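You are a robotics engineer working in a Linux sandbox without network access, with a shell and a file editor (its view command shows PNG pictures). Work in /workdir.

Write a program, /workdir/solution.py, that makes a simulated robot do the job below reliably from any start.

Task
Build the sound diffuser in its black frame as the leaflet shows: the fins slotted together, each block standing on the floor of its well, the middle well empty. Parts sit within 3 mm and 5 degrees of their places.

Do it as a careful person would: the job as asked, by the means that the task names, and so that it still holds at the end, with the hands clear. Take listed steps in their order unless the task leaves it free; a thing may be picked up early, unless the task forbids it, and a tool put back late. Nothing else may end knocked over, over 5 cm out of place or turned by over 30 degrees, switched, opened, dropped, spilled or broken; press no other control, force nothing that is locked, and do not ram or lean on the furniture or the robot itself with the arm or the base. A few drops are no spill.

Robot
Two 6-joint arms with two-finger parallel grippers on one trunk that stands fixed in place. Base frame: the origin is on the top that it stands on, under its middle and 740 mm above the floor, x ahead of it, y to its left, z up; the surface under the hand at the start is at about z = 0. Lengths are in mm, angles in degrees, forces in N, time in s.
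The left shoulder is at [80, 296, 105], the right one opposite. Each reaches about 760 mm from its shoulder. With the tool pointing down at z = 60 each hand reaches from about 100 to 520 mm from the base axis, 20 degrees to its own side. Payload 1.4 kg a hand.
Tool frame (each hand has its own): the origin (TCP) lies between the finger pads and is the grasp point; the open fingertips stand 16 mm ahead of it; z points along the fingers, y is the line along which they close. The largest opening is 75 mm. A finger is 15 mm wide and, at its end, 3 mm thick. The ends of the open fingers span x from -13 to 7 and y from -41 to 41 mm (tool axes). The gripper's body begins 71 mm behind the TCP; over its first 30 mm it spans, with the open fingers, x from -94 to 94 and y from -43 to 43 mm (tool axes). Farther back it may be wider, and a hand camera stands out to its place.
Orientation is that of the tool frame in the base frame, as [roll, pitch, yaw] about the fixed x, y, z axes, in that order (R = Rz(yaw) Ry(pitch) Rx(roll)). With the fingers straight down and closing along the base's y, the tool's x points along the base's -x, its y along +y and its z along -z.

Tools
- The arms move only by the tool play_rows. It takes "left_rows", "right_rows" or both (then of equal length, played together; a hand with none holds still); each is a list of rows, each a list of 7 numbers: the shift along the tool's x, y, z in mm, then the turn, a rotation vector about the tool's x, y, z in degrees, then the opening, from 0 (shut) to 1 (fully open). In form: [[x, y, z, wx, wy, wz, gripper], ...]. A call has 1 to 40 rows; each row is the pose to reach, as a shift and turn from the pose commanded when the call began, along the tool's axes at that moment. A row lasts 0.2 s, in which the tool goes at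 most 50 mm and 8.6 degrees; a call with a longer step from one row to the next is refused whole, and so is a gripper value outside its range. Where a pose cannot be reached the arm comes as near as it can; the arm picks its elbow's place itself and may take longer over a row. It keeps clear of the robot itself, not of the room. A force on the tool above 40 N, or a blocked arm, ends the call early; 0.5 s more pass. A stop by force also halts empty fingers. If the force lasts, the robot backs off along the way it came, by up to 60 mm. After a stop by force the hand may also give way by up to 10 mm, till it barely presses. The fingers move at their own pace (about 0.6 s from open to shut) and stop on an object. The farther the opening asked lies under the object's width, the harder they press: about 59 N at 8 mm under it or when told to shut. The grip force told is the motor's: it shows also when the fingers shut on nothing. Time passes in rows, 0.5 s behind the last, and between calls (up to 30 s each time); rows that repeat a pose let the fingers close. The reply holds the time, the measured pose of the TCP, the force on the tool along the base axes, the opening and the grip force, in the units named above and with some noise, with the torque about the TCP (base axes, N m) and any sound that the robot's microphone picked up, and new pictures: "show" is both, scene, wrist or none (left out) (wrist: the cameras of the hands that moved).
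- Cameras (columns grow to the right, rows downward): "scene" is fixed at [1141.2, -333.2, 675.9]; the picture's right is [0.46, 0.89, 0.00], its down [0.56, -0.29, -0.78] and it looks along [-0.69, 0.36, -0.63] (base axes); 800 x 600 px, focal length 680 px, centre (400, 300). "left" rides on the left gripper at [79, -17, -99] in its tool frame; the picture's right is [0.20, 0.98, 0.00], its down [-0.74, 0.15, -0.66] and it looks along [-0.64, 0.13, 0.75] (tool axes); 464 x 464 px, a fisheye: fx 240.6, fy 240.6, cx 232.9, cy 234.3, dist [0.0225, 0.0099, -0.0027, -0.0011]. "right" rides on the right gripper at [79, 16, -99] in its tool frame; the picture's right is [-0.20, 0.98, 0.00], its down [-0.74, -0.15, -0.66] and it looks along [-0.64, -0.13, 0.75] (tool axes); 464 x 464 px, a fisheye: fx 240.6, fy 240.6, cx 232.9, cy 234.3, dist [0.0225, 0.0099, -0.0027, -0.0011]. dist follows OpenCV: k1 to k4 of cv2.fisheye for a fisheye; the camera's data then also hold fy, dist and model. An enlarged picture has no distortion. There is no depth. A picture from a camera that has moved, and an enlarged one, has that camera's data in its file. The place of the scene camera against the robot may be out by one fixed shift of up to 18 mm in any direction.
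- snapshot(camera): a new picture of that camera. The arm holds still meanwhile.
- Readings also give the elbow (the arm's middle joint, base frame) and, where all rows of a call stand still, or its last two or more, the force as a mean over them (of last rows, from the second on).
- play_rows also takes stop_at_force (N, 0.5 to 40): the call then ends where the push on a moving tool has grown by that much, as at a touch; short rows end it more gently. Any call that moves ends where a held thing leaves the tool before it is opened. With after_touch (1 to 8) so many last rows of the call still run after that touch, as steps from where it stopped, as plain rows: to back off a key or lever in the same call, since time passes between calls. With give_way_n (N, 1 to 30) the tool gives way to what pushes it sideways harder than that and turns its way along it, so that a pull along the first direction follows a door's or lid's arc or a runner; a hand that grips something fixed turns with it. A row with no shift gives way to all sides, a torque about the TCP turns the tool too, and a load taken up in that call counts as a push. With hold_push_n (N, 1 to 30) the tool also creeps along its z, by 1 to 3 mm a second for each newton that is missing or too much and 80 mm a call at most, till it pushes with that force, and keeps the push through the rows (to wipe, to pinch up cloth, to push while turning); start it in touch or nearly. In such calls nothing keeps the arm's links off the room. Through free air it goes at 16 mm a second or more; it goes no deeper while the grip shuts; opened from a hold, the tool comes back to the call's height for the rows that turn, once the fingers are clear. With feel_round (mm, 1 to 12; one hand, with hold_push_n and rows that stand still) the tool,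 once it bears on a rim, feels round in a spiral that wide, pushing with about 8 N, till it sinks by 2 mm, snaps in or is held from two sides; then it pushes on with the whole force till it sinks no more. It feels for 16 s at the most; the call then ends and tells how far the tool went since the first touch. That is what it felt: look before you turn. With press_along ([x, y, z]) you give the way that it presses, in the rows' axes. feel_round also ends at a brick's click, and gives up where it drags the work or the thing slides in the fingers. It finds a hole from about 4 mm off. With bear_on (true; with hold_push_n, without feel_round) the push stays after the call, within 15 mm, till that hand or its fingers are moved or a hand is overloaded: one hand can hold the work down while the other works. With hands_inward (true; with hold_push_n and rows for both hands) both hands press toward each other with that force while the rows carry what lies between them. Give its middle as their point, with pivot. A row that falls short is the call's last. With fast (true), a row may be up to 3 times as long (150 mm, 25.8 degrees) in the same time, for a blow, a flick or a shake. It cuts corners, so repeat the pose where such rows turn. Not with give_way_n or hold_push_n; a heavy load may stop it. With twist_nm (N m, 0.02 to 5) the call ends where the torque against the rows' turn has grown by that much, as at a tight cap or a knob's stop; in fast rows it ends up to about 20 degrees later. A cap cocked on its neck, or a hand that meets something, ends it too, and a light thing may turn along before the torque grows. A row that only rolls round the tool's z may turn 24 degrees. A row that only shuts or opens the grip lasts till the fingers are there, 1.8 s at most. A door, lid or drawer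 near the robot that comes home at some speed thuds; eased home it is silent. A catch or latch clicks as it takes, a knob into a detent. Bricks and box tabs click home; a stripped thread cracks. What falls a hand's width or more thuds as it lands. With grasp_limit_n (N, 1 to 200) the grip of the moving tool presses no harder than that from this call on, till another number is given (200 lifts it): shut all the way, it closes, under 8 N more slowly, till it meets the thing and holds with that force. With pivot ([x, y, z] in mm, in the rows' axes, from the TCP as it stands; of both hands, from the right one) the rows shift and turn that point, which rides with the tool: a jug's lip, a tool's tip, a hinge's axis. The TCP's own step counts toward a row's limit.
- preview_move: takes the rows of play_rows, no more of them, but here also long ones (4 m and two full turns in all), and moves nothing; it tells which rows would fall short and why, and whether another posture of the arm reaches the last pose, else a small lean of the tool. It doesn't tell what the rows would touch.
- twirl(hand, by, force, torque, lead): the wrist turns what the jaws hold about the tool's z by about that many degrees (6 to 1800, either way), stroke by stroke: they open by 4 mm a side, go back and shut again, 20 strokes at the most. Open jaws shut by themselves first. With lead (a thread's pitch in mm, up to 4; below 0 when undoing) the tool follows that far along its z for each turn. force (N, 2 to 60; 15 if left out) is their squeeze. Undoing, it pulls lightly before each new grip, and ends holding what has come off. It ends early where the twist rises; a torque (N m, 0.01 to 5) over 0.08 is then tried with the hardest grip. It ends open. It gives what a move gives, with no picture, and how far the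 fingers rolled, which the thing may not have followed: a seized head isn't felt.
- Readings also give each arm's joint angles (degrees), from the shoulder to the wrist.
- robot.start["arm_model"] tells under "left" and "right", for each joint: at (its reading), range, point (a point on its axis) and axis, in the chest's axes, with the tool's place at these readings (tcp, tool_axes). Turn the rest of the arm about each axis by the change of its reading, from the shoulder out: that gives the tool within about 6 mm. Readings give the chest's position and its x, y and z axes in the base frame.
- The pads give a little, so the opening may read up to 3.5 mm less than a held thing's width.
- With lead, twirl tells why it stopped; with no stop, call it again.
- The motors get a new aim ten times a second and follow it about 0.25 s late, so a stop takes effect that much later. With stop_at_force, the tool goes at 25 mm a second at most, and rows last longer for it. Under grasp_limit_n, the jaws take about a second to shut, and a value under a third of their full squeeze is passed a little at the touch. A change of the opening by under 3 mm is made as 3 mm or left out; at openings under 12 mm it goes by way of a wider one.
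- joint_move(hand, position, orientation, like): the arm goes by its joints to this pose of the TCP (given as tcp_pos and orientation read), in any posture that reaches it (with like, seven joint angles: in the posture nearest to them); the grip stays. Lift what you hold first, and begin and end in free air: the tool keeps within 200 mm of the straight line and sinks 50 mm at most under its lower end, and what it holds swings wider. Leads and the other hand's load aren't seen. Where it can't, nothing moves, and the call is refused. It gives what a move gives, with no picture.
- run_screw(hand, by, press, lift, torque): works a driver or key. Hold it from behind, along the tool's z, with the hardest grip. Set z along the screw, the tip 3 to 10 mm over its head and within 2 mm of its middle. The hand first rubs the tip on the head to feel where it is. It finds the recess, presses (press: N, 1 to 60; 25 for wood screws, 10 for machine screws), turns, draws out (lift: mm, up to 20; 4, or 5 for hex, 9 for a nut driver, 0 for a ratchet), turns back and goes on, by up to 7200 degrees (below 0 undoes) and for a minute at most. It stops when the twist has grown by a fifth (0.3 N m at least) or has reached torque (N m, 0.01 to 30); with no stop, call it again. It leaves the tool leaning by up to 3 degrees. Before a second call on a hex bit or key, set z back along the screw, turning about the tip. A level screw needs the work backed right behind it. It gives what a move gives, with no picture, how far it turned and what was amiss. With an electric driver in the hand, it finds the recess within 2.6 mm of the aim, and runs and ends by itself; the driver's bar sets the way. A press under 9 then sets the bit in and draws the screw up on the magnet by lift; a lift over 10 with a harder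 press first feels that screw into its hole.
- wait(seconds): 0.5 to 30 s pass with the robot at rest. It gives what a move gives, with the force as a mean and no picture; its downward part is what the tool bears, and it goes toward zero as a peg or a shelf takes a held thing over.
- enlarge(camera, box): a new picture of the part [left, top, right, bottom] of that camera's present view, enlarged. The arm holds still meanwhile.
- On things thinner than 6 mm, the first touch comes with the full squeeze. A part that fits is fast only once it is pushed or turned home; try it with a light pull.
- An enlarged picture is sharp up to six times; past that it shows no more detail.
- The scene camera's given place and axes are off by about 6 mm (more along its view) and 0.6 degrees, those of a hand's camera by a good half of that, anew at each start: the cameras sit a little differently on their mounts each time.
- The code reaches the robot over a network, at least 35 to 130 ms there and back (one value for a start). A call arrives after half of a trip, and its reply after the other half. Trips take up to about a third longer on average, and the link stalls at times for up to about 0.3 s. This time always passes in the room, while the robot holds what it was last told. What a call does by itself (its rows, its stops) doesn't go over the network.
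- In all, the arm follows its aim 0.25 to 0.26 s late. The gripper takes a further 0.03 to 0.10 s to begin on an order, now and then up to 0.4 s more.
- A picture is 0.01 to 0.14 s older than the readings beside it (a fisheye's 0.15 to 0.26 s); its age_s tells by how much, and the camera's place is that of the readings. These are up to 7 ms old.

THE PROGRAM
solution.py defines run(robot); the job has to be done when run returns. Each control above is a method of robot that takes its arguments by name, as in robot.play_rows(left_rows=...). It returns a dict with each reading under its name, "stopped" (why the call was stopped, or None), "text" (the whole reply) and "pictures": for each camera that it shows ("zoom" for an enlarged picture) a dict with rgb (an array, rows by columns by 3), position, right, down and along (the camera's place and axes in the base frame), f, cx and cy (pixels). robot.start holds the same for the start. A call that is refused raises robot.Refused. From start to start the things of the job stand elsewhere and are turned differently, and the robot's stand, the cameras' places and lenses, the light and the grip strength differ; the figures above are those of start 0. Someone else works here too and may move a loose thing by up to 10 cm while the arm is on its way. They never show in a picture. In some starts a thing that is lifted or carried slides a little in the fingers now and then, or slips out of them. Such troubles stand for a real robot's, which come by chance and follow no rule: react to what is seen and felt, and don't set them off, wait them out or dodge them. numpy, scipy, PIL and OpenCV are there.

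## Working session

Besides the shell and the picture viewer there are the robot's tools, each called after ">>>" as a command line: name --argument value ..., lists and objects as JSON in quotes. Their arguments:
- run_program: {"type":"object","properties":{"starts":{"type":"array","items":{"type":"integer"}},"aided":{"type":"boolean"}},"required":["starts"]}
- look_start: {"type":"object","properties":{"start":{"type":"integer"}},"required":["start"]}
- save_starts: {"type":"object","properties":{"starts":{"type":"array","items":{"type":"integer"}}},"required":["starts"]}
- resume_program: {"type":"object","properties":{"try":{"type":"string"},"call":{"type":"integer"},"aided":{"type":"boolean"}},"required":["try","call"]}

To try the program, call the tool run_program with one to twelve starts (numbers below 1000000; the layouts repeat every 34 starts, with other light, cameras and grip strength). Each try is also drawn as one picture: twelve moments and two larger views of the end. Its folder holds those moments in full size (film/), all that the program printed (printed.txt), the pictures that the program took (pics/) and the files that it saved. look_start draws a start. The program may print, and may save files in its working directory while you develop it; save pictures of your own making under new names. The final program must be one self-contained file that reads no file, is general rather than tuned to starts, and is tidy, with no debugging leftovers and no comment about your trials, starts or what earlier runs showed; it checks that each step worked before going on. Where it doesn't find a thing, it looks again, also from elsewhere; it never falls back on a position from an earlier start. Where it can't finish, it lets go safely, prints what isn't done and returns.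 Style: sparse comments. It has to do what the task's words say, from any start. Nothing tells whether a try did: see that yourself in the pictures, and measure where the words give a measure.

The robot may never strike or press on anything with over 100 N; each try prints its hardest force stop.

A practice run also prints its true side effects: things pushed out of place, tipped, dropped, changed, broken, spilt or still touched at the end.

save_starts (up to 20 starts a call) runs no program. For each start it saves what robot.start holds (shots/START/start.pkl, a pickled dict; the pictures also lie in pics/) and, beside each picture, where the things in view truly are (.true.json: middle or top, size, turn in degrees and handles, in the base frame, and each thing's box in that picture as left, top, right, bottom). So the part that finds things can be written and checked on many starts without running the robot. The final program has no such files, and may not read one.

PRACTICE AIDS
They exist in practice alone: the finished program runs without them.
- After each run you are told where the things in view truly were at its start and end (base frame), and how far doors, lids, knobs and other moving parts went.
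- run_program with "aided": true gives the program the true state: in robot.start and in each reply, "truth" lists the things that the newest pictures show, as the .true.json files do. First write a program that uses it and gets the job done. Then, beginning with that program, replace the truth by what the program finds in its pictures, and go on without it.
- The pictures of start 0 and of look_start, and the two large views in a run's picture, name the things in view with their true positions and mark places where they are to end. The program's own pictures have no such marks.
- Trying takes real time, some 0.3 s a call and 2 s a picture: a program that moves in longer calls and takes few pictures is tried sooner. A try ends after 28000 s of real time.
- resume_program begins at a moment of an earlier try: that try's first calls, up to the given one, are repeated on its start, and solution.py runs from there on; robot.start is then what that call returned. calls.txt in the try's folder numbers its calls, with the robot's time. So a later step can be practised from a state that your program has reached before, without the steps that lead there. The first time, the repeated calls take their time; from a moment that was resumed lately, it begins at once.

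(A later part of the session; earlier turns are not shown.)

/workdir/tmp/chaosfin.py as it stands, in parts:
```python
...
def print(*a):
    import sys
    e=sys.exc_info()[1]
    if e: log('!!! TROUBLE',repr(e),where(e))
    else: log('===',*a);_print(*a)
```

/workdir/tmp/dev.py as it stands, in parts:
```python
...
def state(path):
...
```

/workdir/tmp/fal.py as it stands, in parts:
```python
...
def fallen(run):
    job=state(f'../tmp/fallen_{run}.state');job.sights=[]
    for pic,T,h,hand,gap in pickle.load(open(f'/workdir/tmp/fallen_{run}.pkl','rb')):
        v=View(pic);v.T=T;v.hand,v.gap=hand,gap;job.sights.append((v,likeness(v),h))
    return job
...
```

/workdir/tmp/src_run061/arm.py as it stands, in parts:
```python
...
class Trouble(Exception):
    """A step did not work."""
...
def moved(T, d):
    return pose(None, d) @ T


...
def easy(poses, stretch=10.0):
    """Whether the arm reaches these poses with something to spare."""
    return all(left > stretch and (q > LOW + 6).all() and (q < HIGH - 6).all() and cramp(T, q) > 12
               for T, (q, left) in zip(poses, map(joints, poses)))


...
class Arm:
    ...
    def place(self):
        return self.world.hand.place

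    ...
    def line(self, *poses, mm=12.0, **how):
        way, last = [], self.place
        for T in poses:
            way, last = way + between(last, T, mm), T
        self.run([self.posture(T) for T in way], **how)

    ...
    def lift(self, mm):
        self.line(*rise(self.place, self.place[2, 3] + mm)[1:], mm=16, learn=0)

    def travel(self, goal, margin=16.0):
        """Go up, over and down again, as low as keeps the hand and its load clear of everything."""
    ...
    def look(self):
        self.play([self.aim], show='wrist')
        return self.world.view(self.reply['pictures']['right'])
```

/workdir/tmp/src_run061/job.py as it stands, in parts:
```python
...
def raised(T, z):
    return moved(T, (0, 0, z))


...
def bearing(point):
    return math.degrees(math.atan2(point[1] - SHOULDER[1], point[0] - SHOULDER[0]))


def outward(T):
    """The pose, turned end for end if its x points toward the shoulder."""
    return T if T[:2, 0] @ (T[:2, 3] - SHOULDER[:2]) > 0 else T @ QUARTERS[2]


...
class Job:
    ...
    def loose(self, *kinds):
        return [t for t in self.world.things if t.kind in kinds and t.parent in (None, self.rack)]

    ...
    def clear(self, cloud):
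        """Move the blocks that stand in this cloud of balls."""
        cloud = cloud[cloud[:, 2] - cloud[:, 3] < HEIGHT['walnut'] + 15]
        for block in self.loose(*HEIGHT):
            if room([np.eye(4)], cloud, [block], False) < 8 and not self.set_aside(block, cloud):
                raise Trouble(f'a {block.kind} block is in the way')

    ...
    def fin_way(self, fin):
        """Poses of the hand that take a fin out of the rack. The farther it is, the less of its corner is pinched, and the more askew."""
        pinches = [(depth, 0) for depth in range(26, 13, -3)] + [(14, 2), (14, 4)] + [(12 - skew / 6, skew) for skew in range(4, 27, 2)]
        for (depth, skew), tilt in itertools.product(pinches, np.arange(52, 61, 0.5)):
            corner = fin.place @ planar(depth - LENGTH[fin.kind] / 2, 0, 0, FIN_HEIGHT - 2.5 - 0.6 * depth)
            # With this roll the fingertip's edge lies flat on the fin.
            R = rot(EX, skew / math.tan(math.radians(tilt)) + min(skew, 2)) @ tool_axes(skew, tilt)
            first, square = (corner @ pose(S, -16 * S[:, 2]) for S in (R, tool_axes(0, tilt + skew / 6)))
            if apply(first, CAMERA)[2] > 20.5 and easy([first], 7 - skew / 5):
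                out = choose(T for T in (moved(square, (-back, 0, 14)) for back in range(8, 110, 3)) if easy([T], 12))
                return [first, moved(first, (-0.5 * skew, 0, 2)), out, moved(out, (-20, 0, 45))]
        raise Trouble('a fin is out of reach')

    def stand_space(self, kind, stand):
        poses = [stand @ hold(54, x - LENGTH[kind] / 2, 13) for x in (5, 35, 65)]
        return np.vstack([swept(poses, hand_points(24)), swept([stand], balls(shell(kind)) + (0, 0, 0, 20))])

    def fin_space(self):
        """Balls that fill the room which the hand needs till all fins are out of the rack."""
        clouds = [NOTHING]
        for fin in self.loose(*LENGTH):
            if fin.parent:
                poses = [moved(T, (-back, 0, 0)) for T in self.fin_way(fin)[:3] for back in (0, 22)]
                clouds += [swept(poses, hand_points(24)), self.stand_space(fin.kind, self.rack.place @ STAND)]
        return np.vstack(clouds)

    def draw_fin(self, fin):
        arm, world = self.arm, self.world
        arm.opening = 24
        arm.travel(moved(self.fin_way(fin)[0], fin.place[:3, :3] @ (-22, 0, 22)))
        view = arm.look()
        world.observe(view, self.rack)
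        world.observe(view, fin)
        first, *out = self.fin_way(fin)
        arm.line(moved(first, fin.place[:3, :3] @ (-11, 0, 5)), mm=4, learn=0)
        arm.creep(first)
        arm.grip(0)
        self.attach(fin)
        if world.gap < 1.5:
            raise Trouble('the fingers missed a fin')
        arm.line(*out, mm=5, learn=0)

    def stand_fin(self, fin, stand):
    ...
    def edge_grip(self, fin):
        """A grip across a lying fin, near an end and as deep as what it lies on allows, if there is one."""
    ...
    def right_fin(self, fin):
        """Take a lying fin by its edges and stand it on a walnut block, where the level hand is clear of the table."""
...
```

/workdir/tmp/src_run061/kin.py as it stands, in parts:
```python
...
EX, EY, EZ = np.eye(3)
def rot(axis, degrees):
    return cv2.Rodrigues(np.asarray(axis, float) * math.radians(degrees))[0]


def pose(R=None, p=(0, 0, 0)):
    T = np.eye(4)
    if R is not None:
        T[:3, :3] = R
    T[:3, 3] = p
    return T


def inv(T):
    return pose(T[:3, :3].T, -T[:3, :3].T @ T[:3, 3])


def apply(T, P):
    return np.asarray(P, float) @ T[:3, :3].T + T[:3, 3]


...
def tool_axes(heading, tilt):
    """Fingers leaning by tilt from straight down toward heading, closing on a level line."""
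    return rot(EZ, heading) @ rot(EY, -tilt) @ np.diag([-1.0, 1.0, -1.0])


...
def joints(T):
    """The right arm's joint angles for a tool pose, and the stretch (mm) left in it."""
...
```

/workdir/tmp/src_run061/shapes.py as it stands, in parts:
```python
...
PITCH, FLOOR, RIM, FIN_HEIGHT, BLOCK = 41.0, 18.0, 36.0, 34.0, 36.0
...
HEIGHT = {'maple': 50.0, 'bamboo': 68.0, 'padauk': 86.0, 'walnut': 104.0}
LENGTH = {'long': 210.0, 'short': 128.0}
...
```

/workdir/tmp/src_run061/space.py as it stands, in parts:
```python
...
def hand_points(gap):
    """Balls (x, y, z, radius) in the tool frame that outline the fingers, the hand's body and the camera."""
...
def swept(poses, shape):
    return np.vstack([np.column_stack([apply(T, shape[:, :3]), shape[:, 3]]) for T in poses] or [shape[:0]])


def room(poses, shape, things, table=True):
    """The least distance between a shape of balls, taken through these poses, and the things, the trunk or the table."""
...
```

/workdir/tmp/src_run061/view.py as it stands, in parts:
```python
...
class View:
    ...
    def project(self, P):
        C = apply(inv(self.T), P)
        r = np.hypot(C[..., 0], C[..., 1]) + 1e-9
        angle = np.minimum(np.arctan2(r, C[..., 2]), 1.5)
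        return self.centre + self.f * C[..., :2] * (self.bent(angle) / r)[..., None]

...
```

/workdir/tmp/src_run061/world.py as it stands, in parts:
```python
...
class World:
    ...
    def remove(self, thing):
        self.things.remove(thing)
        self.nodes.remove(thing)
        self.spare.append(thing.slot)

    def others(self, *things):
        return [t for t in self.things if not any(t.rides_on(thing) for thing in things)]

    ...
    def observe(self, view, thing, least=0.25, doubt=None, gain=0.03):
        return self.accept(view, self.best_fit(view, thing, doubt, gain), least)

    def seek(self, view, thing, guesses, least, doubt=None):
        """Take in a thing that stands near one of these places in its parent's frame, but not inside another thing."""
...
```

```bash
cd /workdir && cat tmp/grab.py tmp/fal.py tmp/t98.py tmp/resume.sh tmp/devrun.py tmp/dev.py; ls tmp/*.pkl tmp/*.state
```

```text
"""grab.py RUN CALL: replay a recover()+work() from a 'trouble' state with the run's own code; keep sights and things"""
import sys,os,pickle,cv2
os.makedirs('/tmp/smoke',exist_ok=True);os.chdir('/tmp/smoke')
run,call=sys.argv[1],int(sys.argv[2])
g={};exec(compile(open(f'/workdir/runs/{run}/solution.py').read(),'solution.py','exec'),g);g['DRAW']=False
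R={}
with open(f'/workdir/runs/{run}/replies.pkl','rb') as f:
    while True:
        try: n,name,k,r=pickle.load(f)
        except EOFError: break
        if call<=n<call+30:
            for p in r['pictures'].values(): p['rgb']=cv2.imdecode(p['rgb'],1)
            R[n]=r
class Robot:
    Refused=type('Refused',(Exception,),{});start=R[call];i=call
    def __getattr__(s,name):
        def c(**k): s.i+=1;return R[s.i]
        return c
job=g['load'](Robot(),f'{run}/state{call:03d}.pkl')
pics=[];_v=g['World'].view
def view(self,pic):
    v=_v(self,pic);v.pic=pic;v.hand=self.hand.place;v.gap=self.gap;return v
g['World'].view=view
try: job.recover();job.work()
except g['Trouble'] as e: print(e)
g['save'](job);n=job.arm.robot.n
os.system(f'cp state{n:03d}.pkl /workdir/tmp/fallen_{run}.state')
pickle.dump([(v.pic,v.T,h,v.hand,v.gap) for v,l,h in job.sights],open(f'/workdir/tmp/fallen_{run}.pkl','wb'));print(run,len(job.sights))
exec(open('/workdir/tmp/dev.py').read())
def fallen(run):
    job=state(f'../tmp/fallen_{run}.state');job.sights=[]
    for pic,T,h,hand,gap in pickle.load(open(f'/workdir/tmp/fallen_{run}.pkl','rb')):
        v=View(pic);v.T=T;v.hand,v.gap=hand,gap;job.sights.append((v,likeness(v),h))
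    return job
RUNS=['054_start189','054_start150','054_start168','051_start189']
__name__='x';exec(open('/workdir/tmp/t97.py').read())
ims=[]
for run in RUNS:
    job=fallen(run);w=job.world;kind='long' if job.missing('long') else 'short'
    known=w.bodies([t for t in w.things if t is not job.frame])[:-1]
    S=[(v,np.where(h|covered(v,known),np.float32(.4),l['fin']+l['maple'])) for v,l,h in job.sights[:6]]
    s,T=spot_tumbled(S,np.ptp(extent(kind),axis=0),TABLE,0);print(run,kind,round(s,2),*describe(T))
    v=job.sights[5][0];B=w.bodies()[:-1]+[(v.hand,hand_solids(v.gap,1.),'hand')];fits=[]
    for G in (T,T@pose(rot(EX,180),(0,0,34))):
        b=[body(kind,G)]+B;f=Fit(v,b,[0],spread(G@planar(0,0,0,17),(8,4,5),(12,6,4)));print('    ',round(f.quality,2),f.count,*describe(f.D@G));fits.append((f.quality,f.D@G))
    G=max(fits,key=lambda f:f[0])[1];ims.append(draw(v,Edges(v,[body(kind,G)]+B,[0],3,4),1.5,.9)[:400])
cv2.imwrite('tmp/a.jpg',np.vstack([np.hstack(ims[:2]),np.hstack(ims[2:])]))
#!/bin/bash
# resume.sh RUN CALL 'step expression (uses job)' [seats left at which to stop]
cd /workdir
cat > tmp/res.py <<F


def main(robot):
    job=load(robot,'$1/state$(printf %03d $2).pkl')
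    rel_=Job.release
    def release(self,*a):
        rel_(self,*a)
        if len(self.empty_seats())<=${4:--1}: self.arm.travel(LOOKOUTS[0]);raise RuntimeError('enough')
    Job.release=release
    def step():
        $3
    job.finish(step);print('left',len(job.empty_seats()))
F
./build.sh tmp/devrun.py tmp/res.py

import pickle,time,traceback,os
np.set_printoptions(precision=2,suppress=True,linewidth=200)
_log=open('log.txt','w',buffering=1)
_print=print
def log(*a): _print(*a,file=_log)
def draw(view,bodies,name,sc=2):
    e=Edges(view,bodies,range(len(bodies)-1),3,4) if len(bodies)>1 else None
    im=(255*(view.rgb[:,:,::-1]/255.)**.75).astype(np.uint8);im=cv2.resize(im,None,fx=sc,fy=sc,interpolation=cv2.INTER_CUBIC)
    if e and len(e.P):
        for u,k in zip(e.uv,e.nearest(np.zeros(len(e.P)),1.2)[1]): cv2.circle(im,tuple(np.int32(((u+.5)*sc-.5)*16)),16,(0,255,0) if k>.25 else (0,0,255),-1,cv2.LINE_AA,4)
    cv2.imwrite(name+'.jpg',im)
_rec=open('replies.pkl','wb')
def record(n,name,k,r):
    r=dict(r);r['pictures']={c:{**p,'rgb':cv2.imencode('.png',np.asarray(p['rgb'],np.uint8))[1]} for c,p in (r.get('pictures') or {}).items() if c!='left'}
    pickle.dump((n,name,k,r),_rec);_rec.flush()
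def where(e): return ' '.join(f'{f.name}:{f.lineno}' for f in traceback.extract_tb(e.__traceback__)[-5:])
class Counter:
    """counts calls, logs them"""
    def __init__(s,robot,n=0): s.robot,s.n,s.start,s.Refused=robot,n,robot.start,robot.Refused;s.last=robot.start;record(n,'start',{},robot.start)
    def __getattr__(s,name):
        def call(**k):
            flush()
            r=getattr(s.robot,name)(**k);s.n+=1;_N[0]=s.n;s.last=r;record(s.n,name,k,r)
            if 'show' not in k and 'right_ft_force' in r:
                log(f"#{s.n} t{r.get('t',0):.0f} {name} {len(k.get('right_rows',[]))} {[(a,b) for a,b in k.items() if 'rows' not in a and b!=200] or ''} F",np.array(r['right_ft_force']),'gap',r['right_finger_gap'],r['right_gripper_force'],r['stopped'] or '',*[l for l in r['text'].split('\n') if 'sound' in l.lower() or 'heard' in l.lower()])
            return r
        return call
_pending=[];_J=[]
def flush():
    while _pending:
        n,v,w=_pending.pop();v.T=w.camera.place
        if DRAW: draw(v,w.bodies(),f'v{n:03d}')
DRAW=True
import collections
_look=Arm.look
def look(self):
    v=_look(self);_pending.append((self.robot.n,v,self.world));log(f'#{self.robot.n} look at',self.place[:3,3]);return v
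Arm.look=look
_fit=World.fit
def fit(self,view,thing,*a,**k):
    f=_fit(self,view,thing,*a,**k)
    log(f'     fit {thing.kind}{"?" if f.doubt else ""} q{f.quality:.2f} n{f.count}',apply(f.D,thing.place[:3,3])-thing.place[:3,3],rotvec(f.D[:3,:3]));return f
World.fit=fit
_line=Arm.line
def line(self,*poses,**k):
    ok=_line(self,*poses,**k);log('     line to',poses[-1][:3,3],'miss',self.place[:3,3]-poses[-1][:3,3],rotvec(self.place[:3,:3]@poses[-1][:3,:3].T));return ok
Arm.line=line
def save(job,name=''):
    flush();r=job.arm.robot;job.arm.robot=None
    state={k:([] if k=='sights' else v) for k,v in job.__dict__.items()}
    def plain(o,seen):
        if isinstance(o,tuple): return tuple(plain(v,seen) for v in o)
        if isinstance(o,(Thing,World,Arm,View)):
            if id(o) not in seen: seen[id(o)]=d={'__c':type(o).__name__};d.update({k:plain(v,seen) for k,v in o.__dict__.items()})
            return seen[id(o)]
        if isinstance(o,list): return [plain(v,seen) for v in o]
        if isinstance(o,dict): return {k:plain(v,seen) for k,v in o.items()}
        return o
    pickle.dump(plain(state,{}),open(f'state{r.n:03d}.pkl','wb'));job.arm.robot=r;log(f'=== saved {r.n} {name}')
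def load(robot,path):
    def build(o,seen):
        if isinstance(o,dict) and '__c' in o:
            if id(o) not in seen:
                seen[id(o)]=x=object.__new__(globals()[o['__c']]);x.__dict__.update({k:build(v,seen) for k,v in o.items() if k!='__c'})
            return seen[id(o)]
        if isinstance(o,(list,tuple)): return type(o)([build(v,seen) for v in o])
        if isinstance(o,dict): return {k:build(v,seen) for k,v in o.items()}
        return o
    job=object.__new__(Job);job.tried=[];job.__dict__.update(build(pickle.load(open('/workdir/runs/'+path,'rb')),{}))
    job.sights=[];job.arm.robot=Counter(robot,int(path[-7:-4]));return job
_run=run
def main(robot): _run(Counter(robot))
def run(robot):
    t=time.time()
    try: main(robot)
    except Exception as e: log('!!! END',repr(e),where(e));print('END',repr(e),where(e))
    flush();log('real',time.time()-t,'cpu',time.process_time())
_watch=Job.watch
def rel(job,fin):
    if not job.empty_seats(): return
    D=inv(job.frame.place@job.empty_seats()[0][1])@fin.place
    if fin.kind in LENGTH:
        h=LENGTH[fin.kind]/2;log('   REL near',apply(D,(-h,0,0))+(h,0,0),'far',apply(D,(h,0,0))-(h,0,0),'roll',rotvec(D[:3,:3])[0].round(2))
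    else:
        log('   REL',D[:3,3],min((rotvec((D@q)[:3,:3]) for q in QUARTERS),key=np.linalg.norm))
def watch(self,thing,*a):
    r=_watch(self,thing,*a);rel(self,thing);return r
Job.watch=watch
def traced(name,keep=False):
    f=getattr(Job,name)
    def g(self,*a,**k):
        log(f'=== {name}',*[x if isinstance(x,str) else (x.kind,x.place[:3,3]) if isinstance(x,Thing) else x[:3,3] for x in a if isinstance(x,(str,Thing)) or getattr(x,'shape',0)==(4,4)])
        r=f(self,*a,**k)
        if keep: save(self,keep)
        return r
    setattr(Job,name,g)
for _n in ('fill_well','fill_grooves','set_aside','move_frame','put_down','put_block','stand_fin','grip_middle','draw_fin','push_home','dig_out','right_fin','shift_block'): traced(_n)
traced('release','in')
_survey=Job.survey
def survey(self):
    _survey(self);log('=== survey missing',[k for k in [*LENGTH,*HEIGHT] for _ in range(self.missing(k))],'not upright',[(t.kind,t.place[:3,3]) for t in self.world.things if t.place[2,2]<.8],'frame',self.frame.place[:2,3]);save(self,'survey')
Job.survey=survey
_creep=Arm.creep
def creep(self,*P):
    _creep(self,*P);T=P[-1];log('     crept miss',self.place[:3,3]-T[:3,3],rotvec(self.place[:3,:3]@T[:3,:3].T),'stretch',round(joints(T)[1],1))
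Arm.creep=creep
_seek=World.seek
def seek(self,view,thing,guesses,*a,**k):
    World.fit=quiet;_q.clear();old=thing.T
    try: ok=_seek(self,view,thing,guesses,*a,**k)
    finally: World.fit=fit
    log(f'     seek {thing.kind} {ok}',' '.join(f'{100*q:.0f}' for q in _q),'from',old[:3,3],'to',thing.T[:3,3],rotvec(thing.T[:3,:3]));return ok
_q=[]
def quiet(self,*a,**k):
    f=_fit(self,*a,**k);_q.append(f.quality);return f
World.seek=seek
def truth_of(r,word): return [(np.round(t['centre']),t.get('turn',t.get('yaw'))) for t in (r.get('truth') or []) if word in t['name']]
_recover=Job.recover
def recover(self):
    save(self,'trouble');self.arm.robot.snapshot(camera='scene');_recover(self)
Job.recover=recover
def print(*a):
    import sys
    e=sys.exc_info()[1]
    if e: log('!!! TROUBLE',repr(e),where(e));_print(_N[0],str(a[0])[:70])
    else: log('===',*a);_print(*a)
_N=[0]
traced('find_seated');traced('find_fin');traced('find_tumbled')
def drop_at(job,kind,T):
    """dev: take a block and let it fall from the pose T"""
    b=job.loose(kind)[0];p=job.pick_grips(b);pl={}
    for t in p:
        for side in sides(kind):
            G=T@side@block_hold(kind,t)
            if G[2,2]<-.3 and easy([G,raised(G,25)]) and room([G],hand_points(56),job.world.others(b))>3: pl[t]=(abs(joints(G)[0][5]),side)
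    job.take_block(b,p,pl);job.arm.travel(job.carry(b,T),24);job.arm.grip(60);job.world.remove(b);raise Trouble('dev drop')
import json,pickle,os,sys,glob
for _f in ('kin','shapes','view','world','find','space','arm','job'): exec(compile(open(f'/workdir/src/{_f}.py').read(),_f+'.py','exec'))
np.set_printoptions(precision=2,suppress=True,linewidth=200)
def loadpic(f):
    j=json.load(open(f+'.json'));j['rgb']=cv2.imread(f+'.png')[:,:,::-1];return j
def body(kind,T): return (T,SHAPES[kind],MATERIAL[kind])
def draw(view,e,sc=2,g=0.7,w=None):
    im=(255*(view.rgb[:,:,::-1]/255.)**g).astype(np.uint8);im=cv2.resize(im,None,fx=sc,fy=sc,interpolation=cv2.INTER_CUBIC)
    if w is None: w=e.nearest(np.zeros(len(e.P)),1.2)[1]
    for u,k in zip(e.uv,w): cv2.circle(im,tuple(np.int32(((u+.5)*sc-.5)*16)),16,(0,255,0) if k>.25 else (0,0,255),-1,cv2.LINE_AA,4)
    return im
def fitcam(view,bodies,wanted,reaches=(30,20,12,6,4,3),extra=None):
    for reach in reaches:
        e=Edges(view,bodies,wanted,reach);c=e.P.mean(0)
        J=np.column_stack([e.slope,np.cross(e.P-c,e.slope)]);d=np.zeros(6)
        for wd in (reach/1.5,reach/2,reach/3,reach/3):
            o,w=e.nearest(J@d,wd)
            d=np.linalg.solve((J.T*w)@J+np.diag([1e-2]*3+[1e2]*3),(J.T*w)@o)
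        view.T=inv(pose(None,c)@twist(d)@pose(None,-c))@view.T
    e=Edges(view,bodies,wanted,4);o,w=e.nearest(np.zeros(len(e.P)),1.5)
    return e,np.sqrt((w*o*o).sum()/w.sum()),w.mean()
def rd(r): return pose(Rotation.from_euler('xyz',r['right_orientation'],degrees=True).as_matrix(),r['right_tcp_pos'])
def truth(s):
    T={}
    for c in ('scene','left','right'):
        j=json.load(open(f'/workdir/shots/{s%34}/pics/000_{c}.true.json'))
        for t in (j if isinstance(j,list) else j.get('things',j)): T[(t['name'],round(t['centre'][0]),round(t['centre'][1]))]=t
    return list(T.values())
def overlay(view,bodies,sc=1.5,g=.75):
    return draw(view,Edges(view,bodies,range(len(bodies)-1),3,4),sc,g)
def state(path):
    def build(o,seen):
        if isinstance(o,dict) and '__c' in o:
            if id(o) not in seen:
                seen[id(o)]=x=object.__new__(globals()[o['__c']]);x.__dict__.update({k:build(v,seen) for k,v in o.items() if k!='__c'})
            return seen[id(o)]
        if isinstance(o,(list,tuple)): return type(o)([build(v,seen) for v in o])
        if isinstance(o,dict): return {k:build(v,seen) for k,v in o.items()}
        return o
    job=object.__new__(Job);job.tried=[];job.__dict__.update(build(pickle.load(open('/workdir/runs/'+path,'rb')),{}));return job
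def replies(run):
    out=[]
    with open(f'/workdir/runs/{run}/replies.pkl','rb') as f:
        while True:
            try: n,name,k,r=pickle.load(f)
            except EOFError: return out
            for p in r['pictures'].values(): p['rgb']=cv2.imdecode(p['rgb'],1)
            out.append((n,name,k,r))
def scatter(sets,xr,yr,title='',w=380,h=300):
    im=np.full((h,w,3),255,np.uint8)
    X=lambda x:int((x-xr[0])/(xr[1]-xr[0])*w);Y=lambda y:int(h-(y-yr[0])/(yr[1]-yr[0])*h)
    for v in np.arange(math.ceil(yr[0]),yr[1],max(1,round((yr[1]-yr[0])/8))): cv2.line(im,(0,Y(v)),(w,Y(v)),(220,220,220));cv2.putText(im,f'{v:g}',(2,Y(v)),0,.35,(0,0,0))
    for v in np.linspace(*xr,5)[1:-1]: cv2.line(im,(X(v),0),(X(v),h),(220,220,220));cv2.putText(im,f'{v:.3g}',(X(v),h-4),0,.35,(0,0,0))
    for (x,y),c in zip(sets,[(0,0,255),(0,160,0),(255,0,0),(0,0,0),(0,160,255),(200,0,200)]*5):
        for a,b in zip(x,y): cv2.circle(im,(X(a),Y(b)),2,c,-1)
    cv2.putText(im,title,(30,14),0,.45,(0,0,0));cv2.rectangle(im,(0,0),(w-1,h-1),(0,0,0));return im
tmp/cal0.pkl
tmp/cal11.pkl
tmp/cal2.pkl
tmp/cal23.pkl
tmp/fallen_051_start189.pkl
tmp/fallen_051_start189.state
tmp/fallen_054_start150.pkl
tmp/fallen_054_start150.state
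tmp/fallen_054_start168.pkl
tmp/fallen_054_start168.state
tmp/fallen_054_start189.pkl
tmp/fallen_054_start189.state
```

```bash
cd /workdir && cat src/view.py; cat tmp/finsonly.py tmp/fl.sh tmp/mock.py
```

```text
# Fitting edges to a picture

def tones(rgb):
    """Log brightness, warmth and greenness; a colour cast only shifts them."""
    r, g, b = np.moveaxis(np.log(np.asarray(rgb, np.float32) + 8), -1, 0)
    return np.stack([(r + g + b) / 3, r - b, g - (r + b) / 2], -1)


TONES = np.array(list(TONE.values()) + [TONE['black']])


class View:
    """A fisheye picture with its lens and its camera pose T."""

    def __init__(self, pic):
        self.rgb = cv2.GaussianBlur(np.asarray(pic['rgb'], np.float32), (0, 0), 0.7)
        u, _, vt = np.linalg.svd(np.stack([pic['right'], pic['down'], pic['along']], 1))
        self.T = pose(u @ vt, pic['position'])
        self.f, self.centre = float(pic['f']), np.array([pic['cx'], pic['cy']]) - 0.5
        self.dist = pic['dist']
        self.size = np.array(self.rgb.shape[1::-1])

    def bent(self, angle):
        return angle * (1 + sum(k * angle ** (2 * i + 2) for i, k in enumerate(self.dist)))

    def project(self, P):
        C = apply(inv(self.T), P)
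        r = np.hypot(C[..., 0], C[..., 1]) + 1e-9
        angle = np.minimum(np.arctan2(r, C[..., 2]), 1.5)
        return self.centre + self.f * C[..., :2] * (self.bent(angle) / r)[..., None]

    def rays(self, uv):
        xy = (np.asarray(uv, float) - self.centre) / self.f
        angle = r = np.linalg.norm(xy, axis=-1, keepdims=True) + 1e-9
        for _ in range(5):
            angle = angle * r / self.bent(angle)
        return np.concatenate([xy / r * np.sin(angle), np.cos(angle)], -1) @ self.T[:3, :3].T

    def shows(self, uv, border=3):
        inside = ((uv > border) & (uv < self.size - 1 - border)).all(-1)
        return inside & (np.linalg.norm(uv - self.centre, axis=-1) < 1.1 * self.f - border)

    def sample(self, uv):
        return cv2.remap(self.rgb, np.float32(uv[..., 0]), np.float32(uv[..., 1]), cv2.INTER_LINEAR,
                         borderMode=cv2.BORDER_REPLICATE)


def cast(origin, dirs, bodies):
    """For each ray: the index of the body and solid that it meets first, the distance and the face's plane."""
    best = np.full(len(dirs), 1e5)
    hit = np.full((len(dirs), 2), -1)
    plane = np.tile([0.0, 0, 1, 0], (len(dirs), 1))
    for b, (T, solids, _) in enumerate(bodies):
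        o, local = apply(inv(T), origin), dirs @ T[:3, :3]
        for s, solid in enumerate(solids):
            to = solid.corners - o
            to /= np.linalg.norm(to, axis=1, keepdims=True)
            mid = to.mean(0)
            idx = np.nonzero(local @ mid >= (to @ mid).min() - 1e-9 if (to @ mid).min() > 0 else best > 0)[0]
            if not len(idx):
                continue
            slope = local[idx] @ solid.n.T + 1e-12
            t = (solid.d - solid.n @ o) / slope
            enter = np.where(slope < 0, t, -1e9)
            face, near = enter.argmax(1), enter.max(1)
            ok = (near < np.where(slope > 0, t, 1e9).min(1)) & (near > 0) & (near < best[idx])
            idx, face = idx[ok], face[ok]
            best[idx], hit[idx] = near[ok], (b, s)
            n = solid.n[face] @ T[:3, :3].T
            plane[idx] = np.column_stack([n, solid.d[face] + n @ T[:3, 3]])
    return hit, best, plane


class Edges:
    """Points on the visible edges of some bodies, and how much the picture looks like an edge beside each."""

    def __init__(self, view, bodies, wanted, reach, spacing=4.0):
        P, along, owner = [], [], []
        for b in wanted:
            T, solids, _ = bodies[b]
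            E = apply(T, np.concatenate([s.edges for s in solids]))
            which = np.concatenate([[i] * len(s.edges) for i, s in enumerate(solids)])
            d = E[:, 1] - E[:, 0]
            px = np.linalg.norm(np.diff(view.project(E), axis=1)[:, 0], axis=1)
            count = np.minimum(px / spacing, np.linalg.norm(d, axis=1) / 1.5).astype(int)
            k = np.repeat(np.arange(len(E)), count)
            at = (np.arange(len(k)) - np.repeat(np.cumsum(count) - count, count) + 0.5) / count[k]
            P.append(E[k, 0] + d[k] * at[:, None])
            along.append(d[k] / np.linalg.norm(d[k], axis=1, keepdims=True))
            owner.append(np.column_stack([np.full(len(k), b), which[k]]))
        P, along, owner = map(np.concatenate, (P, along, owner))
        uv = view.project(P)
        keep = view.shows(uv, 5)
        P, along, owner, uv = P[keep], along[keep], owner[keep], uv[keep]
        t = view.project(P + 0.1 * along) - uv
        t /= np.linalg.norm(t, axis=1, keepdims=True) + 1e-12
        n = np.column_stack([-t[:, 1], t[:, 0]])
        material = np.array([MATERIALS.index(m) for _, _, m in bodies] + [0])
        (h0, _, f0), (h1, _, f1) = (cast(view.T[:3, 3], view.rays(uv + s * n), bodies) for s in (-1.6, 1.6))
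        m0, m1 = material[h0[:, 0]], material[h1[:, 0]]
        own = [(h == owner).all(1) & (np.abs((f[:, :3] * P).sum(1) - f[:, 3]) < 0.01) for h, f in ((h0, f0), (h1, f1))]
        alike = (m0 == m1) & ((f0[:, :3] * f1[:, :3]).sum(1) > 0.9)
        keep = (own[0] | own[1]) & ~alike & (np.maximum(m0, m1) < MATERIALS.index('hand'))
        self.P, self.body, self.uv, self.n = P[keep], owner[keep, 0], uv[keep], n[keep]
        self.outline = (m0 != m1)[keep]
        self.reach = reach
        self.slope = np.stack([((view.project(self.P + 0.05 * e) - self.uv) * self.n).sum(1) / 0.05 for e in np.eye(3)], 1)
        self.score = self.offset = np.zeros((0, 2 * reach + 1))
        if keep.any():
            self.measure(view, t[keep], (TONES[m1] - TONES[m0])[keep])

    def measure(self, view, t, step):
        s = np.arange(-self.reach - 3, self.reach + 4)
        line = self.uv[:, None] + s[:, None] * self.n[:, None]
        rgb = np.mean([view.sample(line + k * t[:, None]) for k in (-2, -1, 0, 1, 2)], 0)
        rise = np.linalg.norm(rgb[:, 2:] - rgb[:, :-2], axis=2)
        a, b, c = rise[:, 1:-3], rise[:, 2:-2], rise[:, 3:-1]
        peak = (b > a) & (b >= c) & view.shows(line[:, 3:-3])
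        self.offset = s[3:-3] + np.where(peak, 0.5 * (a - c) / np.minimum(a - 2 * b + c, -1e-6), 0)
        tone = tones(rgb)
        change = (tone[:, 5:-1] - tone[:, 1:-5]) * (0.45, 1, 1.5)
        want = step * (0.45, 1, 1.5)
        match = (change * want[:, None]).sum(2) / ((want ** 2).sum(1)[:, None] + 1e-6)
        contrast = b / (rgb[:, 3:-3].mean(2) + 25)
        self.score = peak * np.where(self.outline[:, None], np.clip(match * 1.5, 0, 1) * contrast / (contrast + 0.05),
                                     0.6 * contrast ** 2 / (contrast ** 2 + 0.12 ** 2))

    def nearest(self, expect, width):
        """The best edge near the expected offsets: its offset and its weight."""
        w = self.score * np.exp(-0.5 * ((self.offset - expect[:, None]) / np.reshape(width, (-1, 1))) ** 2)
        k = w.argmax(1)
        rows = np.arange(len(k))
        return self.offset[rows, k], w[rows, k]

    def shifts(self):
        """Pixels across each edge for a twist (mm, radians about the base origin) of its body."""
        return np.column_stack([self.slope, np.cross(self.P, self.slope)])


def twist(d):
    return pose(Rotation.from_rotvec(d[3:]).as_matrix(), d[:3])


def about(p):
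    """Maps a twist about the point p to the same twist about the base origin."""
    A = np.eye(6)
    A[:3, 3:] = np.cross(p, np.eye(3)).T
    return A


def spread(T, mm, degrees):
    """Covariance of a twist about the base origin, from sigmas along the axes of the pose T."""
    A = about(T[:3, 3]) @ np.kron(np.eye(2), T[:3, :3])
    return A @ np.diag(np.r_[np.ones(3) * mm, np.ones(3) * np.radians(degrees)] ** 2 + 1e-12) @ A.T


def search(edges, J, start, root, rng):
    """Best parameters for edges that lie J.z off, by a population that narrows down on the picture's edges."""
    reach = edges.reach
    pick = rng.permutation(len(J))[:350]
    J, score = J[pick], np.pad(edges.score[pick], ((0, 0), (1, 1)))
    rows = np.arange(len(J))[:, None]
    Z = start + rng.standard_normal((1500, J.shape[1])) @ root.T
    width = max(reach / 8, 1.5)
    while True:
        table = np.zeros_like(score)
        for k in range(-int(2 * width), int(2 * width) + 1):
            table = np.maximum(table, np.roll(score, k, 1) * math.exp(-0.5 * (k / width) ** 2))
        table[:, [0, -1]] = 0
        for _ in range(2):
            at = np.clip(np.rint(J @ Z.T).astype(int) + reach + 1, 0, 2 * reach + 2)
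            value = table[rows, at].mean(0) - 0.002 * (Z ** 2).sum(1)
            Z = Z[np.argsort(-value)[:60]]
            step = np.linalg.cholesky(np.linalg.inv(J.T @ J / len(J) / (0.7 * width) ** 2 + 4 * np.linalg.inv(root @ root.T)))
            Z = np.vstack([Z, np.repeat(Z, 14, 0) + rng.standard_normal((840, J.shape[1])) @ step.T])
        if width <= 1.5:
            return Z[:60]
        width = max(width / 1.6, 1.5)


def settle(edges, J, z, base, widths):
    """Weighted least squares on the nearest edges; z is whitened, so its prior is the unit ball."""
    for width in widths:
        offset, w = edges.nearest(J @ (z - base), width)
        w = w * min(1.0, 120 / (w.sum() + 1e-9)) / (0.8 * width) ** 2
        info = (J.T * w) @ J
        z = np.linalg.solve(info + np.eye(len(z)), (J.T * w) @ (offset + J @ base))
    return z, info, edges.nearest(J @ (z - base), 1.2)[1]


class Fit:
    """The rigid move D of the wanted bodies that lays their edges on those of the picture."""

    def __init__(self, view, bodies, wanted, cov):
        rng = np.random.default_rng(0)
        pivot = np.mean([bodies[b][0][:3, 3] for b in wanted], 0)
        back = np.linalg.inv(about(pivot))
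        L = np.linalg.cholesky(back @ cov @ back.T + 1e-10 * np.eye(6))
        z, root = np.zeros(6), 1.4 * np.eye(6)
        self.D, self.quality, self.count = np.eye(4), 0.0, 0
        edges = Edges(view, bodies, wanted, 1)
        for _ in range(4):
            if len(edges.P) < 8:
                return
            J = edges.shifts() @ about(pivot) @ L
            reach = int(np.clip(2.6 * np.percentile(np.linalg.norm(J @ root, axis=1), 75), 4, 70))
            shifted = [(self.D @ T if b in wanted else T, s, m) for b, (T, s, m) in enumerate(bodies)]
            edges = Edges(view, shifted, wanted, reach)
            if len(edges.P) < 8:
                return
            J, base = edges.shifts() @ about(pivot) @ L, z
            starts = [z]
            if reach > 5:
                starts += list(base + search(edges, J, np.zeros(6), root, rng)[:48:6])
            tries = [settle(edges, J, s, base, (2.5, 1.8, 1.2, 1.0)) for s in starts]
            z, info, w = max(tries, key=lambda t: t[2].mean() - 0.002 * t[0] @ t[0])
            self.D = pose(None, pivot) @ twist(L @ z) @ pose(None, -pivot)
            moved_px = np.abs(J @ (z - base)).mean()
            root = np.linalg.cholesky(np.linalg.inv(J.T @ J / len(J) / (0.5 + 0.08 * moved_px) ** 2 + np.eye(6)))
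            if moved_px < 1.0 and reach < 12:
                break
        self.quality, self.count = float(w.mean()) * (len(w) >= 12), len(w)
        W = np.linalg.inv(about(pivot) @ L)
        self.info, self.pull = W.T @ info @ W, W.T @ z


_rel=Job.release
def release(self,*a):
    _rel(self,*a)
    if len(self.empty_seats())<=14: self.arm.travel(LOOKOUTS[0]);raise RuntimeError('enough')
Job.release=release
#!/bin/bash
# fl.sh RUN FROM TO: fin-related log
grep -v "^     \(fit\|seek\) \(maple\|bamboo\|padauk\|hand\|rack\|frame\)\|fit walnut q0.00\|seek walnut\|joint_move" /workdir/runs/$1/log.txt | awk -v a="$2" -v b="$3" '/^#[0-9]/{n=substr($1,2)+0} n>=a&&n<=b' | sed 's/array//; s/  */ /g; s/play_rows //' | cut -c1-170
"""dry run of the planning from a surveyed state: no pictures, ideal arm.  mock.py state.pkl ..."""
exec(open('/workdir/tmp/dev.py').read())
import traceback,time
class Fake:
    Refused=RuntimeError
    def __init__(s,job): s.job=job;s.T=chain(job.arm.aim)[0];s.gap=job.world.gap;s.n=0;s.t=0;s.least=99
    def reply(s):
        s.n+=1;s.t+=.7
        return dict(right_tcp_pos=s.T[:3,3],right_orientation=Rotation.from_matrix(s.T[:3,:3]).as_euler('xyz',degrees=True),right_finger_gap=s.gap,stopped=None,text='',right_gripper_force=55,right_ft_force=[0,0,0])
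    def joint_move(s,**k): return s.reply()
    def play_rows(s,right_rows,**k):
        w=right_rows[-1];s.T=s.T@pose(Rotation.from_rotvec(np.radians(w[3:6])).as_matrix(),w[:3]);s.t+=.2*len(right_rows)
        if w[6]>0: s.gap=w[6]*75
        elif s.gap>1 and s.was>0:
            p=apply(s.job.arm.place,(0,0,10));t=min(s.job.world.things,key=lambda t:room([pose(None,p)],np.zeros((1,4)),[t],False))
            s.gap=(3 if t.place[2,2]>.8 else 33) if t.kind in LENGTH else 11.8 if t.kind=='frame' else 35
        s.was=w[6];return s.reply()
    was=1
World.observe=World.seek=lambda *a,**k:True
Arm.look=lambda s:None;Job.sees_frame=lambda *a:True
def dry(path,verbose=False):
    job=state(path);job.arm.robot=r=Fake(job);job.arm.lead*=0;job.arm.aim=job.world.q.copy();r.T=chain(job.arm.aim)[0];t=time.process_time()
    try:
        job.work();print(path,'ok',r.n,round(r.t),'cpu',round(time.process_time()-t),np.round(apart(job.frame.place,job.home)))
    except Exception as e: print(path,len(job.empty_seats()),repr(e),' '.join(f'{f.name}:{f.lineno}' for f in traceback.extract_tb(e.__traceback__)[-4:]))
    return job
if __name__=='__main__':
    for p in sys.argv[1:]: dry(p[5:] if p.startswith('runs/') else p)
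```

```bash
cd /workdir && (time python tmp/grab.py 061_start213 193) 2>&1 | tail -5; cat > tmp/t110.py <<'E'
exec(open('/workdir/tmp/fal.py').read())
ims=[]
for run in ['061_start213','054_start150']:
    job=fallen(run)
    print(run,len(job.sights),[(t.kind,t.place[:3,3].round()) for t in job.world.things if t.kind in('short','long','rack','leaflet')])
    for v,l,h in job.sights[2:7:2]:
        c=v.project(job.rack.place[:3,3]).astype(int);x0,y0=np.clip(c-100,0,264)
        a=(255*(v.rgb[:,:,::-1]/255.)**.8).astype(np.uint8)[y0:y0+200,x0:x0+200]
        b=(np.dstack([l['maple'],l['fin'],l['paper']])*255).astype(np.uint8)[y0:y0+200,x0:x0+200]
        ims.append(cv2.resize(np.vstack([a,b]),None,fx=1.3,fy=1.3))
cv2.imwrite('tmp/a.jpg',np.hstack(ims))
E
python tmp/t110.py
```

```text
061_start213 9

real	0m10.241s
user	0m13.971s
sys	0m0.219s
061_start213 9 [('rack', array([757., -14.,   0.])), ('short', array([ 542., -228.,   18.])), ('short', array([ 501., -221.,   18.])), ('short', array([ 461., -214.,   18.])), ('long', array([ 485., -198.,   18.])), ('long', array([ 478., -238.,   18.]))]
054_start150 7 [('rack', array([745., -20.,   0.])), ('short', array([ 528., -226.,   18.])), ('short', array([ 488., -217.,   18.])), ('short', array([ 448., -209.,   18.])), ('long', array([ 472., -193.,   18.])), ('long', array([ 464., -233.,   18.])), ('leaflet', array([616., 160.,   0.]))]
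```

View /workdir/tmp/a.jpg

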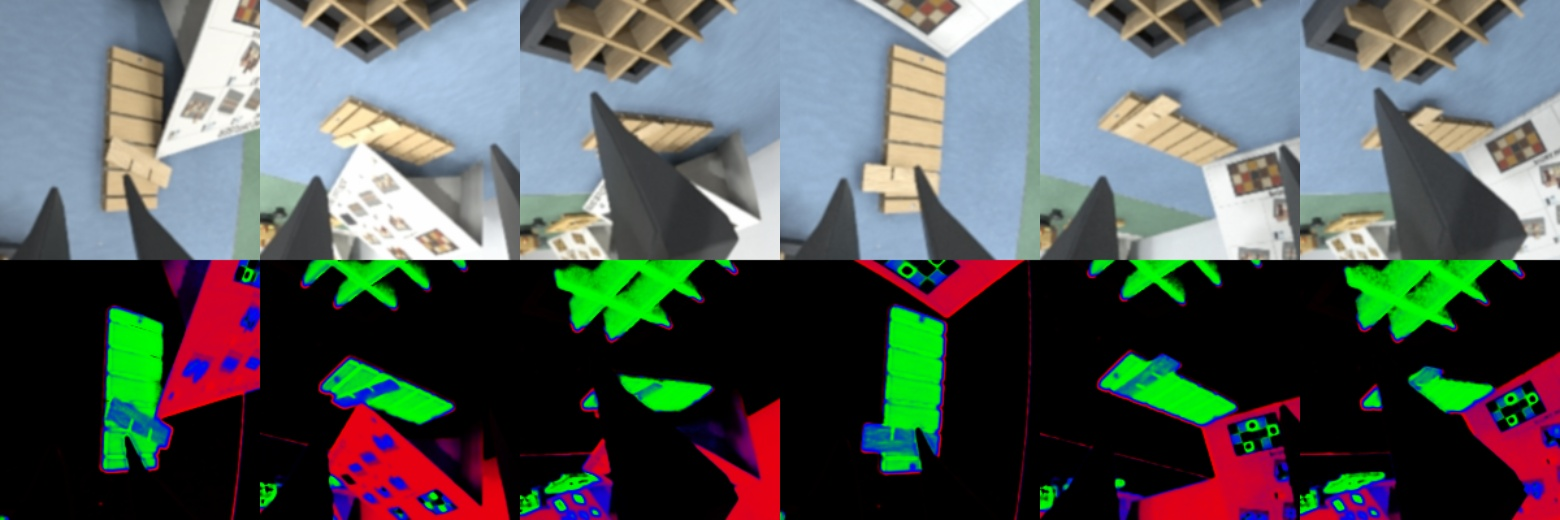

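```bash
cd /workdir && cat > tmp/t111.py <<'E'
exec(open('/workdir/tmp/dev.py').read())
job=state('061_start211/state086.pkl');w=job.world
print([(t.kind,t.place[:3,3].round(),t.T[:3,3].round()) for t in w.things if t.kind in('short','long','rack','leaflet','frame')])
for fin in job.loose(*LENGTH):
    top=apply(fin.place,(12-LENGTH[fin.kind]/2,0,FIN_HEIGHT))
    for roll in (90,-90):
        out=[]
        for tilt in range(44,76,4):
            R=tool_axes(bearing(top),tilt)@rot(EZ,roll);P=pose(R,top-R@(0,0,16))
            q,s=joints(P);out.append(f'{tilt}:{s:.0f}/{room([P],hand_points(0),w.others(fin)):.0f}')
        print(fin.kind,top.round(),roll,*out)
E
python tmp/t111.py; tmp/fl.sh 061_start211 40 90 | grep -v "^#[0-9]* t" | head -60
```

```text
[('frame', array([ 497., -209.,    0.]), array([ 497., -209.,    0.])), ('rack', array([776., -11.,   0.]), array([776., -11.,   0.])), ('short', array([ 777., -106.,    5.]), array([  0., -95.,   5.])), ('short', array([777., -68.,   5.]), array([  0., -57.,   5.])), ('short', array([776., -30.,   5.]), array([  0., -19.,   5.])), ('short', array([776.,   8.,   5.]), array([ 0., 19.,  5.])), ('long', array([ 500., -189.,   18.]), array([ 0., 20., 18.])), ('leaflet', array([604., 172.,   0.]), array([604., 172.,   0.])), ('long', array([790.,  84.,   5.]), array([15., 95.,  5.]))]
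short [ 725. -107.   39.] 90 44:6/23 48:21/23 52:35/23 56:48/21 60:60/15 64:70/9 68:79/5 72:85/-5
short [ 725. -107.   39.] -90 44:6/23 48:21/23 52:35/23 56:48/23 60:60/20 64:70/16 68:79/9 72:85/1
short [725. -69.  39.] 90 44:-5/17 48:10/16 52:24/15 56:37/14 60:49/13 64:59/12 68:67/6 72:74/-5
short [725. -69.  39.] -90 44:-5/23 48:10/23 52:24/23 56:37/23 60:49/22 64:59/22 68:67/22 72:74/17
short [724. -31.  39.] 90 44:-18/16 48:-3/15 52:11/14 56:24/12 60:36/11 64:46/11 68:54/10 72:61/7
short [724. -31.  39.] -90 44:-18/23 48:-3/23 52:11/23 56:24/23 60:36/22 64:46/22 68:54/22 72:61/20
short [724.   7.  39.] 90 44:-32/16 48:-17/14 52:-3/13 56:9/11 60:21/10 64:31/9 68:40/9 72:46/8
short [724.   7.  39.] -90 44:-32/23 48:-17/23 52:-3/23 56:9/23 60:21/22 64:31/22 68:40/22 72:46/22
long [697.  83.  39.] 90 44:-43/36 48:-29/36 52:-15/36 56:-2/35 60:9/35 64:19/35 68:28/30 72:35/23
long [697.  83.  39.] -90 44:-43/35 48:-29/35 52:-15/35 56:-2/35 60:9/35 64:19/35 68:28/30 72:35/23
#41 look at [646.41 40.09 60.04]
 fit long q0.60 n21 [-0.16 0.13 -0.03] [ 0.01 -0.03 -0.07]
 line to [657.43 43.24 42.96] miss [-3.45 1.73 -0.51] [-0.45 0.36 0.2 ]
 line to [668.42 43.35 37.96] miss [-1.16 -0.97 0.64] [-0.17 0.34 0.01]
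 crept miss [-1.16 -0.97 0.64] [-0.17 0.34 0.01] stretch 6.5
 line to [616.18 45.58 96.9 ] miss [ 0.4 -3.92 -11.95] [-0.75 1.18 -0.06]
#47 look at [ 396.91 -323.48 65.71]
=== stand_fin ('long', ([ 500.83, -336.93, 26.6 ])) [ 503.93 -338.79 0. ]
 line to [ 397.22 -324.98 36.31] miss [ 1.83 -0.66 1.6 ] [-0.16 -0.49 -0.04]
=== grip_middle ('long', ([ 506.07, -339.63, 0. ])) [ 0. 20.5 18. ]
 line to [ 502.1 -339.11 36.8 ] miss [-1.22 -0.27 0.3 ] [-0.21 -0.01 0.16]
#52 look at [ 500.88 -339.5 37.1 ]
 seek long True 48 49 50 50 61 61 61 61 52 52 51 from [ 1.28 0. 37.45] to [-0.06 0.17 35.9 ] [ 0.4 -169.76 0.32]
 line to [ 501.12 -339.81 66.45] miss [-1.69 0.18 -6.72] [ 0.2 0.68 -0.07]
#55 look at [ 493.14 -191.5 87.8 ]
 fit long q0.68 n151 [-0.01 0.03 0.11] [ 0.02 -0.04 0.01]
 fit long? q0.68 n151 [-0.01 0.04 0.18] [ 0.01 -0.08 0.02]
 REL near [ 2.07 -1.73 29.15] far [ 1.83 -1.63 39.23] roll 0.41
 line to [ 493.74 -189.16 64.86] miss [-0.36 -0.01 1.63] [ 0.15 -0.37 -0.01]
#57 look at [ 493.26 -189.2 66.2 ]
 fit long q0.69 n151 [-0.02 -0. 0.08] [-0.06 -0.02 -0.01]
 fit long? q0.69 n151 [-0.01 -0. 0.09] [-0.06 -0.03 -0.01]
 REL near [ 2.3 -0.29 7.17] far [ 1.94 -0.61 19.46] roll 0.18
 line to [ 492.41 -188.74 44.19] miss [0.18 1.23 9.48] [-0.17 -0.87 0.12]
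#59 look at [ 492.53 -187.74 53.69]
 fit long q0.67 n152 [-0.1 0.05 0.19] [0.06 0.15 0.07]
 fit long? q0.66 n152 [-0.42 0.07 0.02] [ 0.1 0.72 -0.02]
 REL near [-0.06 0.3 -0.66] far [-0.09 0.48 2.69] roll -0.06
=== release ('long', ([ 499.33, -189.2 , 19.01])) [ 0. 20.5 18. ]
 line to [ 492.42 -188.21 54.03] miss [ 0.1 -0.1 0. ] [-0. -0. -0.]
 line to [ 491.65 -188.6 91.33] miss [-0.8 -0.05 -4.25] [-0.11 0.5 0.12]
#63 look at [ 490.95 -188.65 87.08]
 fit long q0.67 n150 [-0.33 0.23 0.41] [ 0.19 0.03 -0.06]
 fit long? q0.67 n150 [-0.35 0.25 0.65] [ 0.17 0.01 -0.06]
=== saved 63 in
=== fill_grooves long [ 0. -20.5 18. ]
=== draw_fin ('long', ([774.54, 84.08, 5. ]))
#65 look at [644.41 76.04 62.54]
 fit long q0.55 n34 [-0.54 -0.14 0.07] [-0.01 -0.05 -0.09]
 line to [655.14 77.4 43.62] miss [-4.44 1.92 -0.12] [-0.17 0.52 0.04]
 line to [666.14 77.5 38.62] miss [-0.06 1.67 8.04] [ 0.27 -0.34 0.05]
 crept miss [-1.25 0.67 1.35] [ 0.04 0.04 -0.05] stretch 4.5
!!! TROUBLE Trouble('the fingers missed a fin') work:1742 g:1879 fill_grooves:1697 g:1879 draw_fin:1576
=== saved 69 trouble
 line to [614.51 46.03 200. ] miss [ 0.54 -0.23 -5.71] [-0.42 0.43 0.11]
#76 look at [ 330.65 -189.79 272.1 ]
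#78 look at [305.69 -39.34 323.02]
#80 look at [519.34 -87.19 251.96]
=== survey missing ['long'] not upright [] frame [ 496.83 -209.31]
=== saved 80 survey
=== find_seated long
#82 look at [ 460.31 -229.59 247.63]
#84 look at [ 457.25 -227.02 248.2 ]
 seek long False 1 from [ 0. -20.5 18. ] to [ 0. -20.5 18. ] [0. 0. 0.]
=== find_fin long
#86 look at [664.65 -54.06 144.49]
 seek long True 7 6 6 8 8 7 8 11 11 9 9 9 19 26 29 28 24 36 36 37 30 64 64 64 from [-90. 57. 5.] to [14.7 94.78 5. ] [0. 0. 0.]
=== fill_grooves long [ 0. -20.5 18. ]
!!! TROUBLE Trouble('a fin is out of reach') work:1742 g:1879 fill_grooves:1693 fin_space:1559 fin_way:1548
=== saved 86 trouble
```

```bash
cd /workdir && python - <<'E'
s=open('src/job.py').read()
s=s.replace('''                return [first, moved(first, (-0.5 * skew, 0, 2)), out, moved(out, (-20, 0, 45))]
        raise Trouble('a fin is out of reach')
''','''                return [first, moved(first, (-0.5 * skew, 0, 2)), out, moved(out, (-20, 0, 45))]
        return []

    def drag_way(self, fin):
        """Poses in which the shut fingers, pressed on a fin's near end, draw it closer. On its side the hand reaches farther."""
        T, standing = outward(fin.place), fin.place[2, 2] > 0.8
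        top = apply(T, (10 - LENGTH[fin.kind] / 2, 0, FIN_HEIGHT / 2)) + EZ * (FIN_HEIGHT / 2 if standing else 2)
        pull = -45 * T[:3, 0] if standing else rot(EZ, bearing(top)) @ (-80, 0, 0)
        fixed = [t for t in self.world.others(fin) if t.kind not in HEIGHT]
        for tilt, roll in itertools.product(range(44, 76, 2), (-90, 90)):
            R = tool_axes(bearing(top), tilt) @ rot(EZ, roll)
            way = [pose(R, top + 3 * EZ + k * pull - 16 * R[:, 2]) for k in (0, 0.5, 1)]
            if easy(way, 14) and room(way, hand_points(0), fixed) > 2:
                return way
        raise Trouble('a fin is out of reach')

    def drag_fin(self, fin):
        arm, world = self.arm, self.world
        self.clear(swept(self.drag_way(fin), hand_points(0)))
        arm.opening = 0
        arm.travel(raised(self.drag_way(fin)[0], 25))
        view = arm.look()
        world.observe(view, self.rack)
        world.observe(view, fin)
        first, _, last = self.drag_way(fin)
        arm.line(raised(first, 8), raised(first, -10), raised(last, -10), mm=4, learn=0)
        arm.lift(40)
        guesses = [moved(fin.T, k * (inv(fin.place @ inv(fin.T))[:3, :3] @ (last - first)[:3, 3])) for k in np.linspace(0, 1.2, 9)]
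        if not world.seek(arm.look(), fin, guesses, 0.38, ((4, 0.3, 0), 0) if fin.parent else (5, 8)):
            world.remove(fin)
            raise Trouble('a fin is not where it was drawn')
''')
s=s.replace('''                clouds += [swept(poses, hand_points(24)), self''','''                clouds += [swept(poses, hand_points(24)), self''')
s=s.replace('''        if fin.parent:
            self.clear(self.fin_space())
        elif fin.place[2, 2] < 0.8:
            self.right_fin(fin)
''','''        if not self.fin_way(fin) if fin.place[2, 2] > 0.8 else self.edge_grip(fin) is None:
            self.drag_fin(fin)
        if fin.parent:
            self.clear(self.fin_space())
        elif fin.place[2, 2] < 0.8:
            self.right_fin(fin)
''')
open('src/job.py','w').write(s)
E
grep -n "fin_way" src/job.py
```

```text
524:    def fin_way(self, fin):
575:                poses = [moved(T, (-back, 0, 0)) for T in self.fin_way(fin)[:3] for back in (0, 22)]
582:        arm.travel(moved(self.fin_way(fin)[0], fin.place[:3, :3] @ (-22, 0, 22)))
586:        first, *out = self.fin_way(fin)
708:        if not self.fin_way(fin) if fin.place[2, 2] > 0.8 else self.edge_grip(fin) is None:
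```

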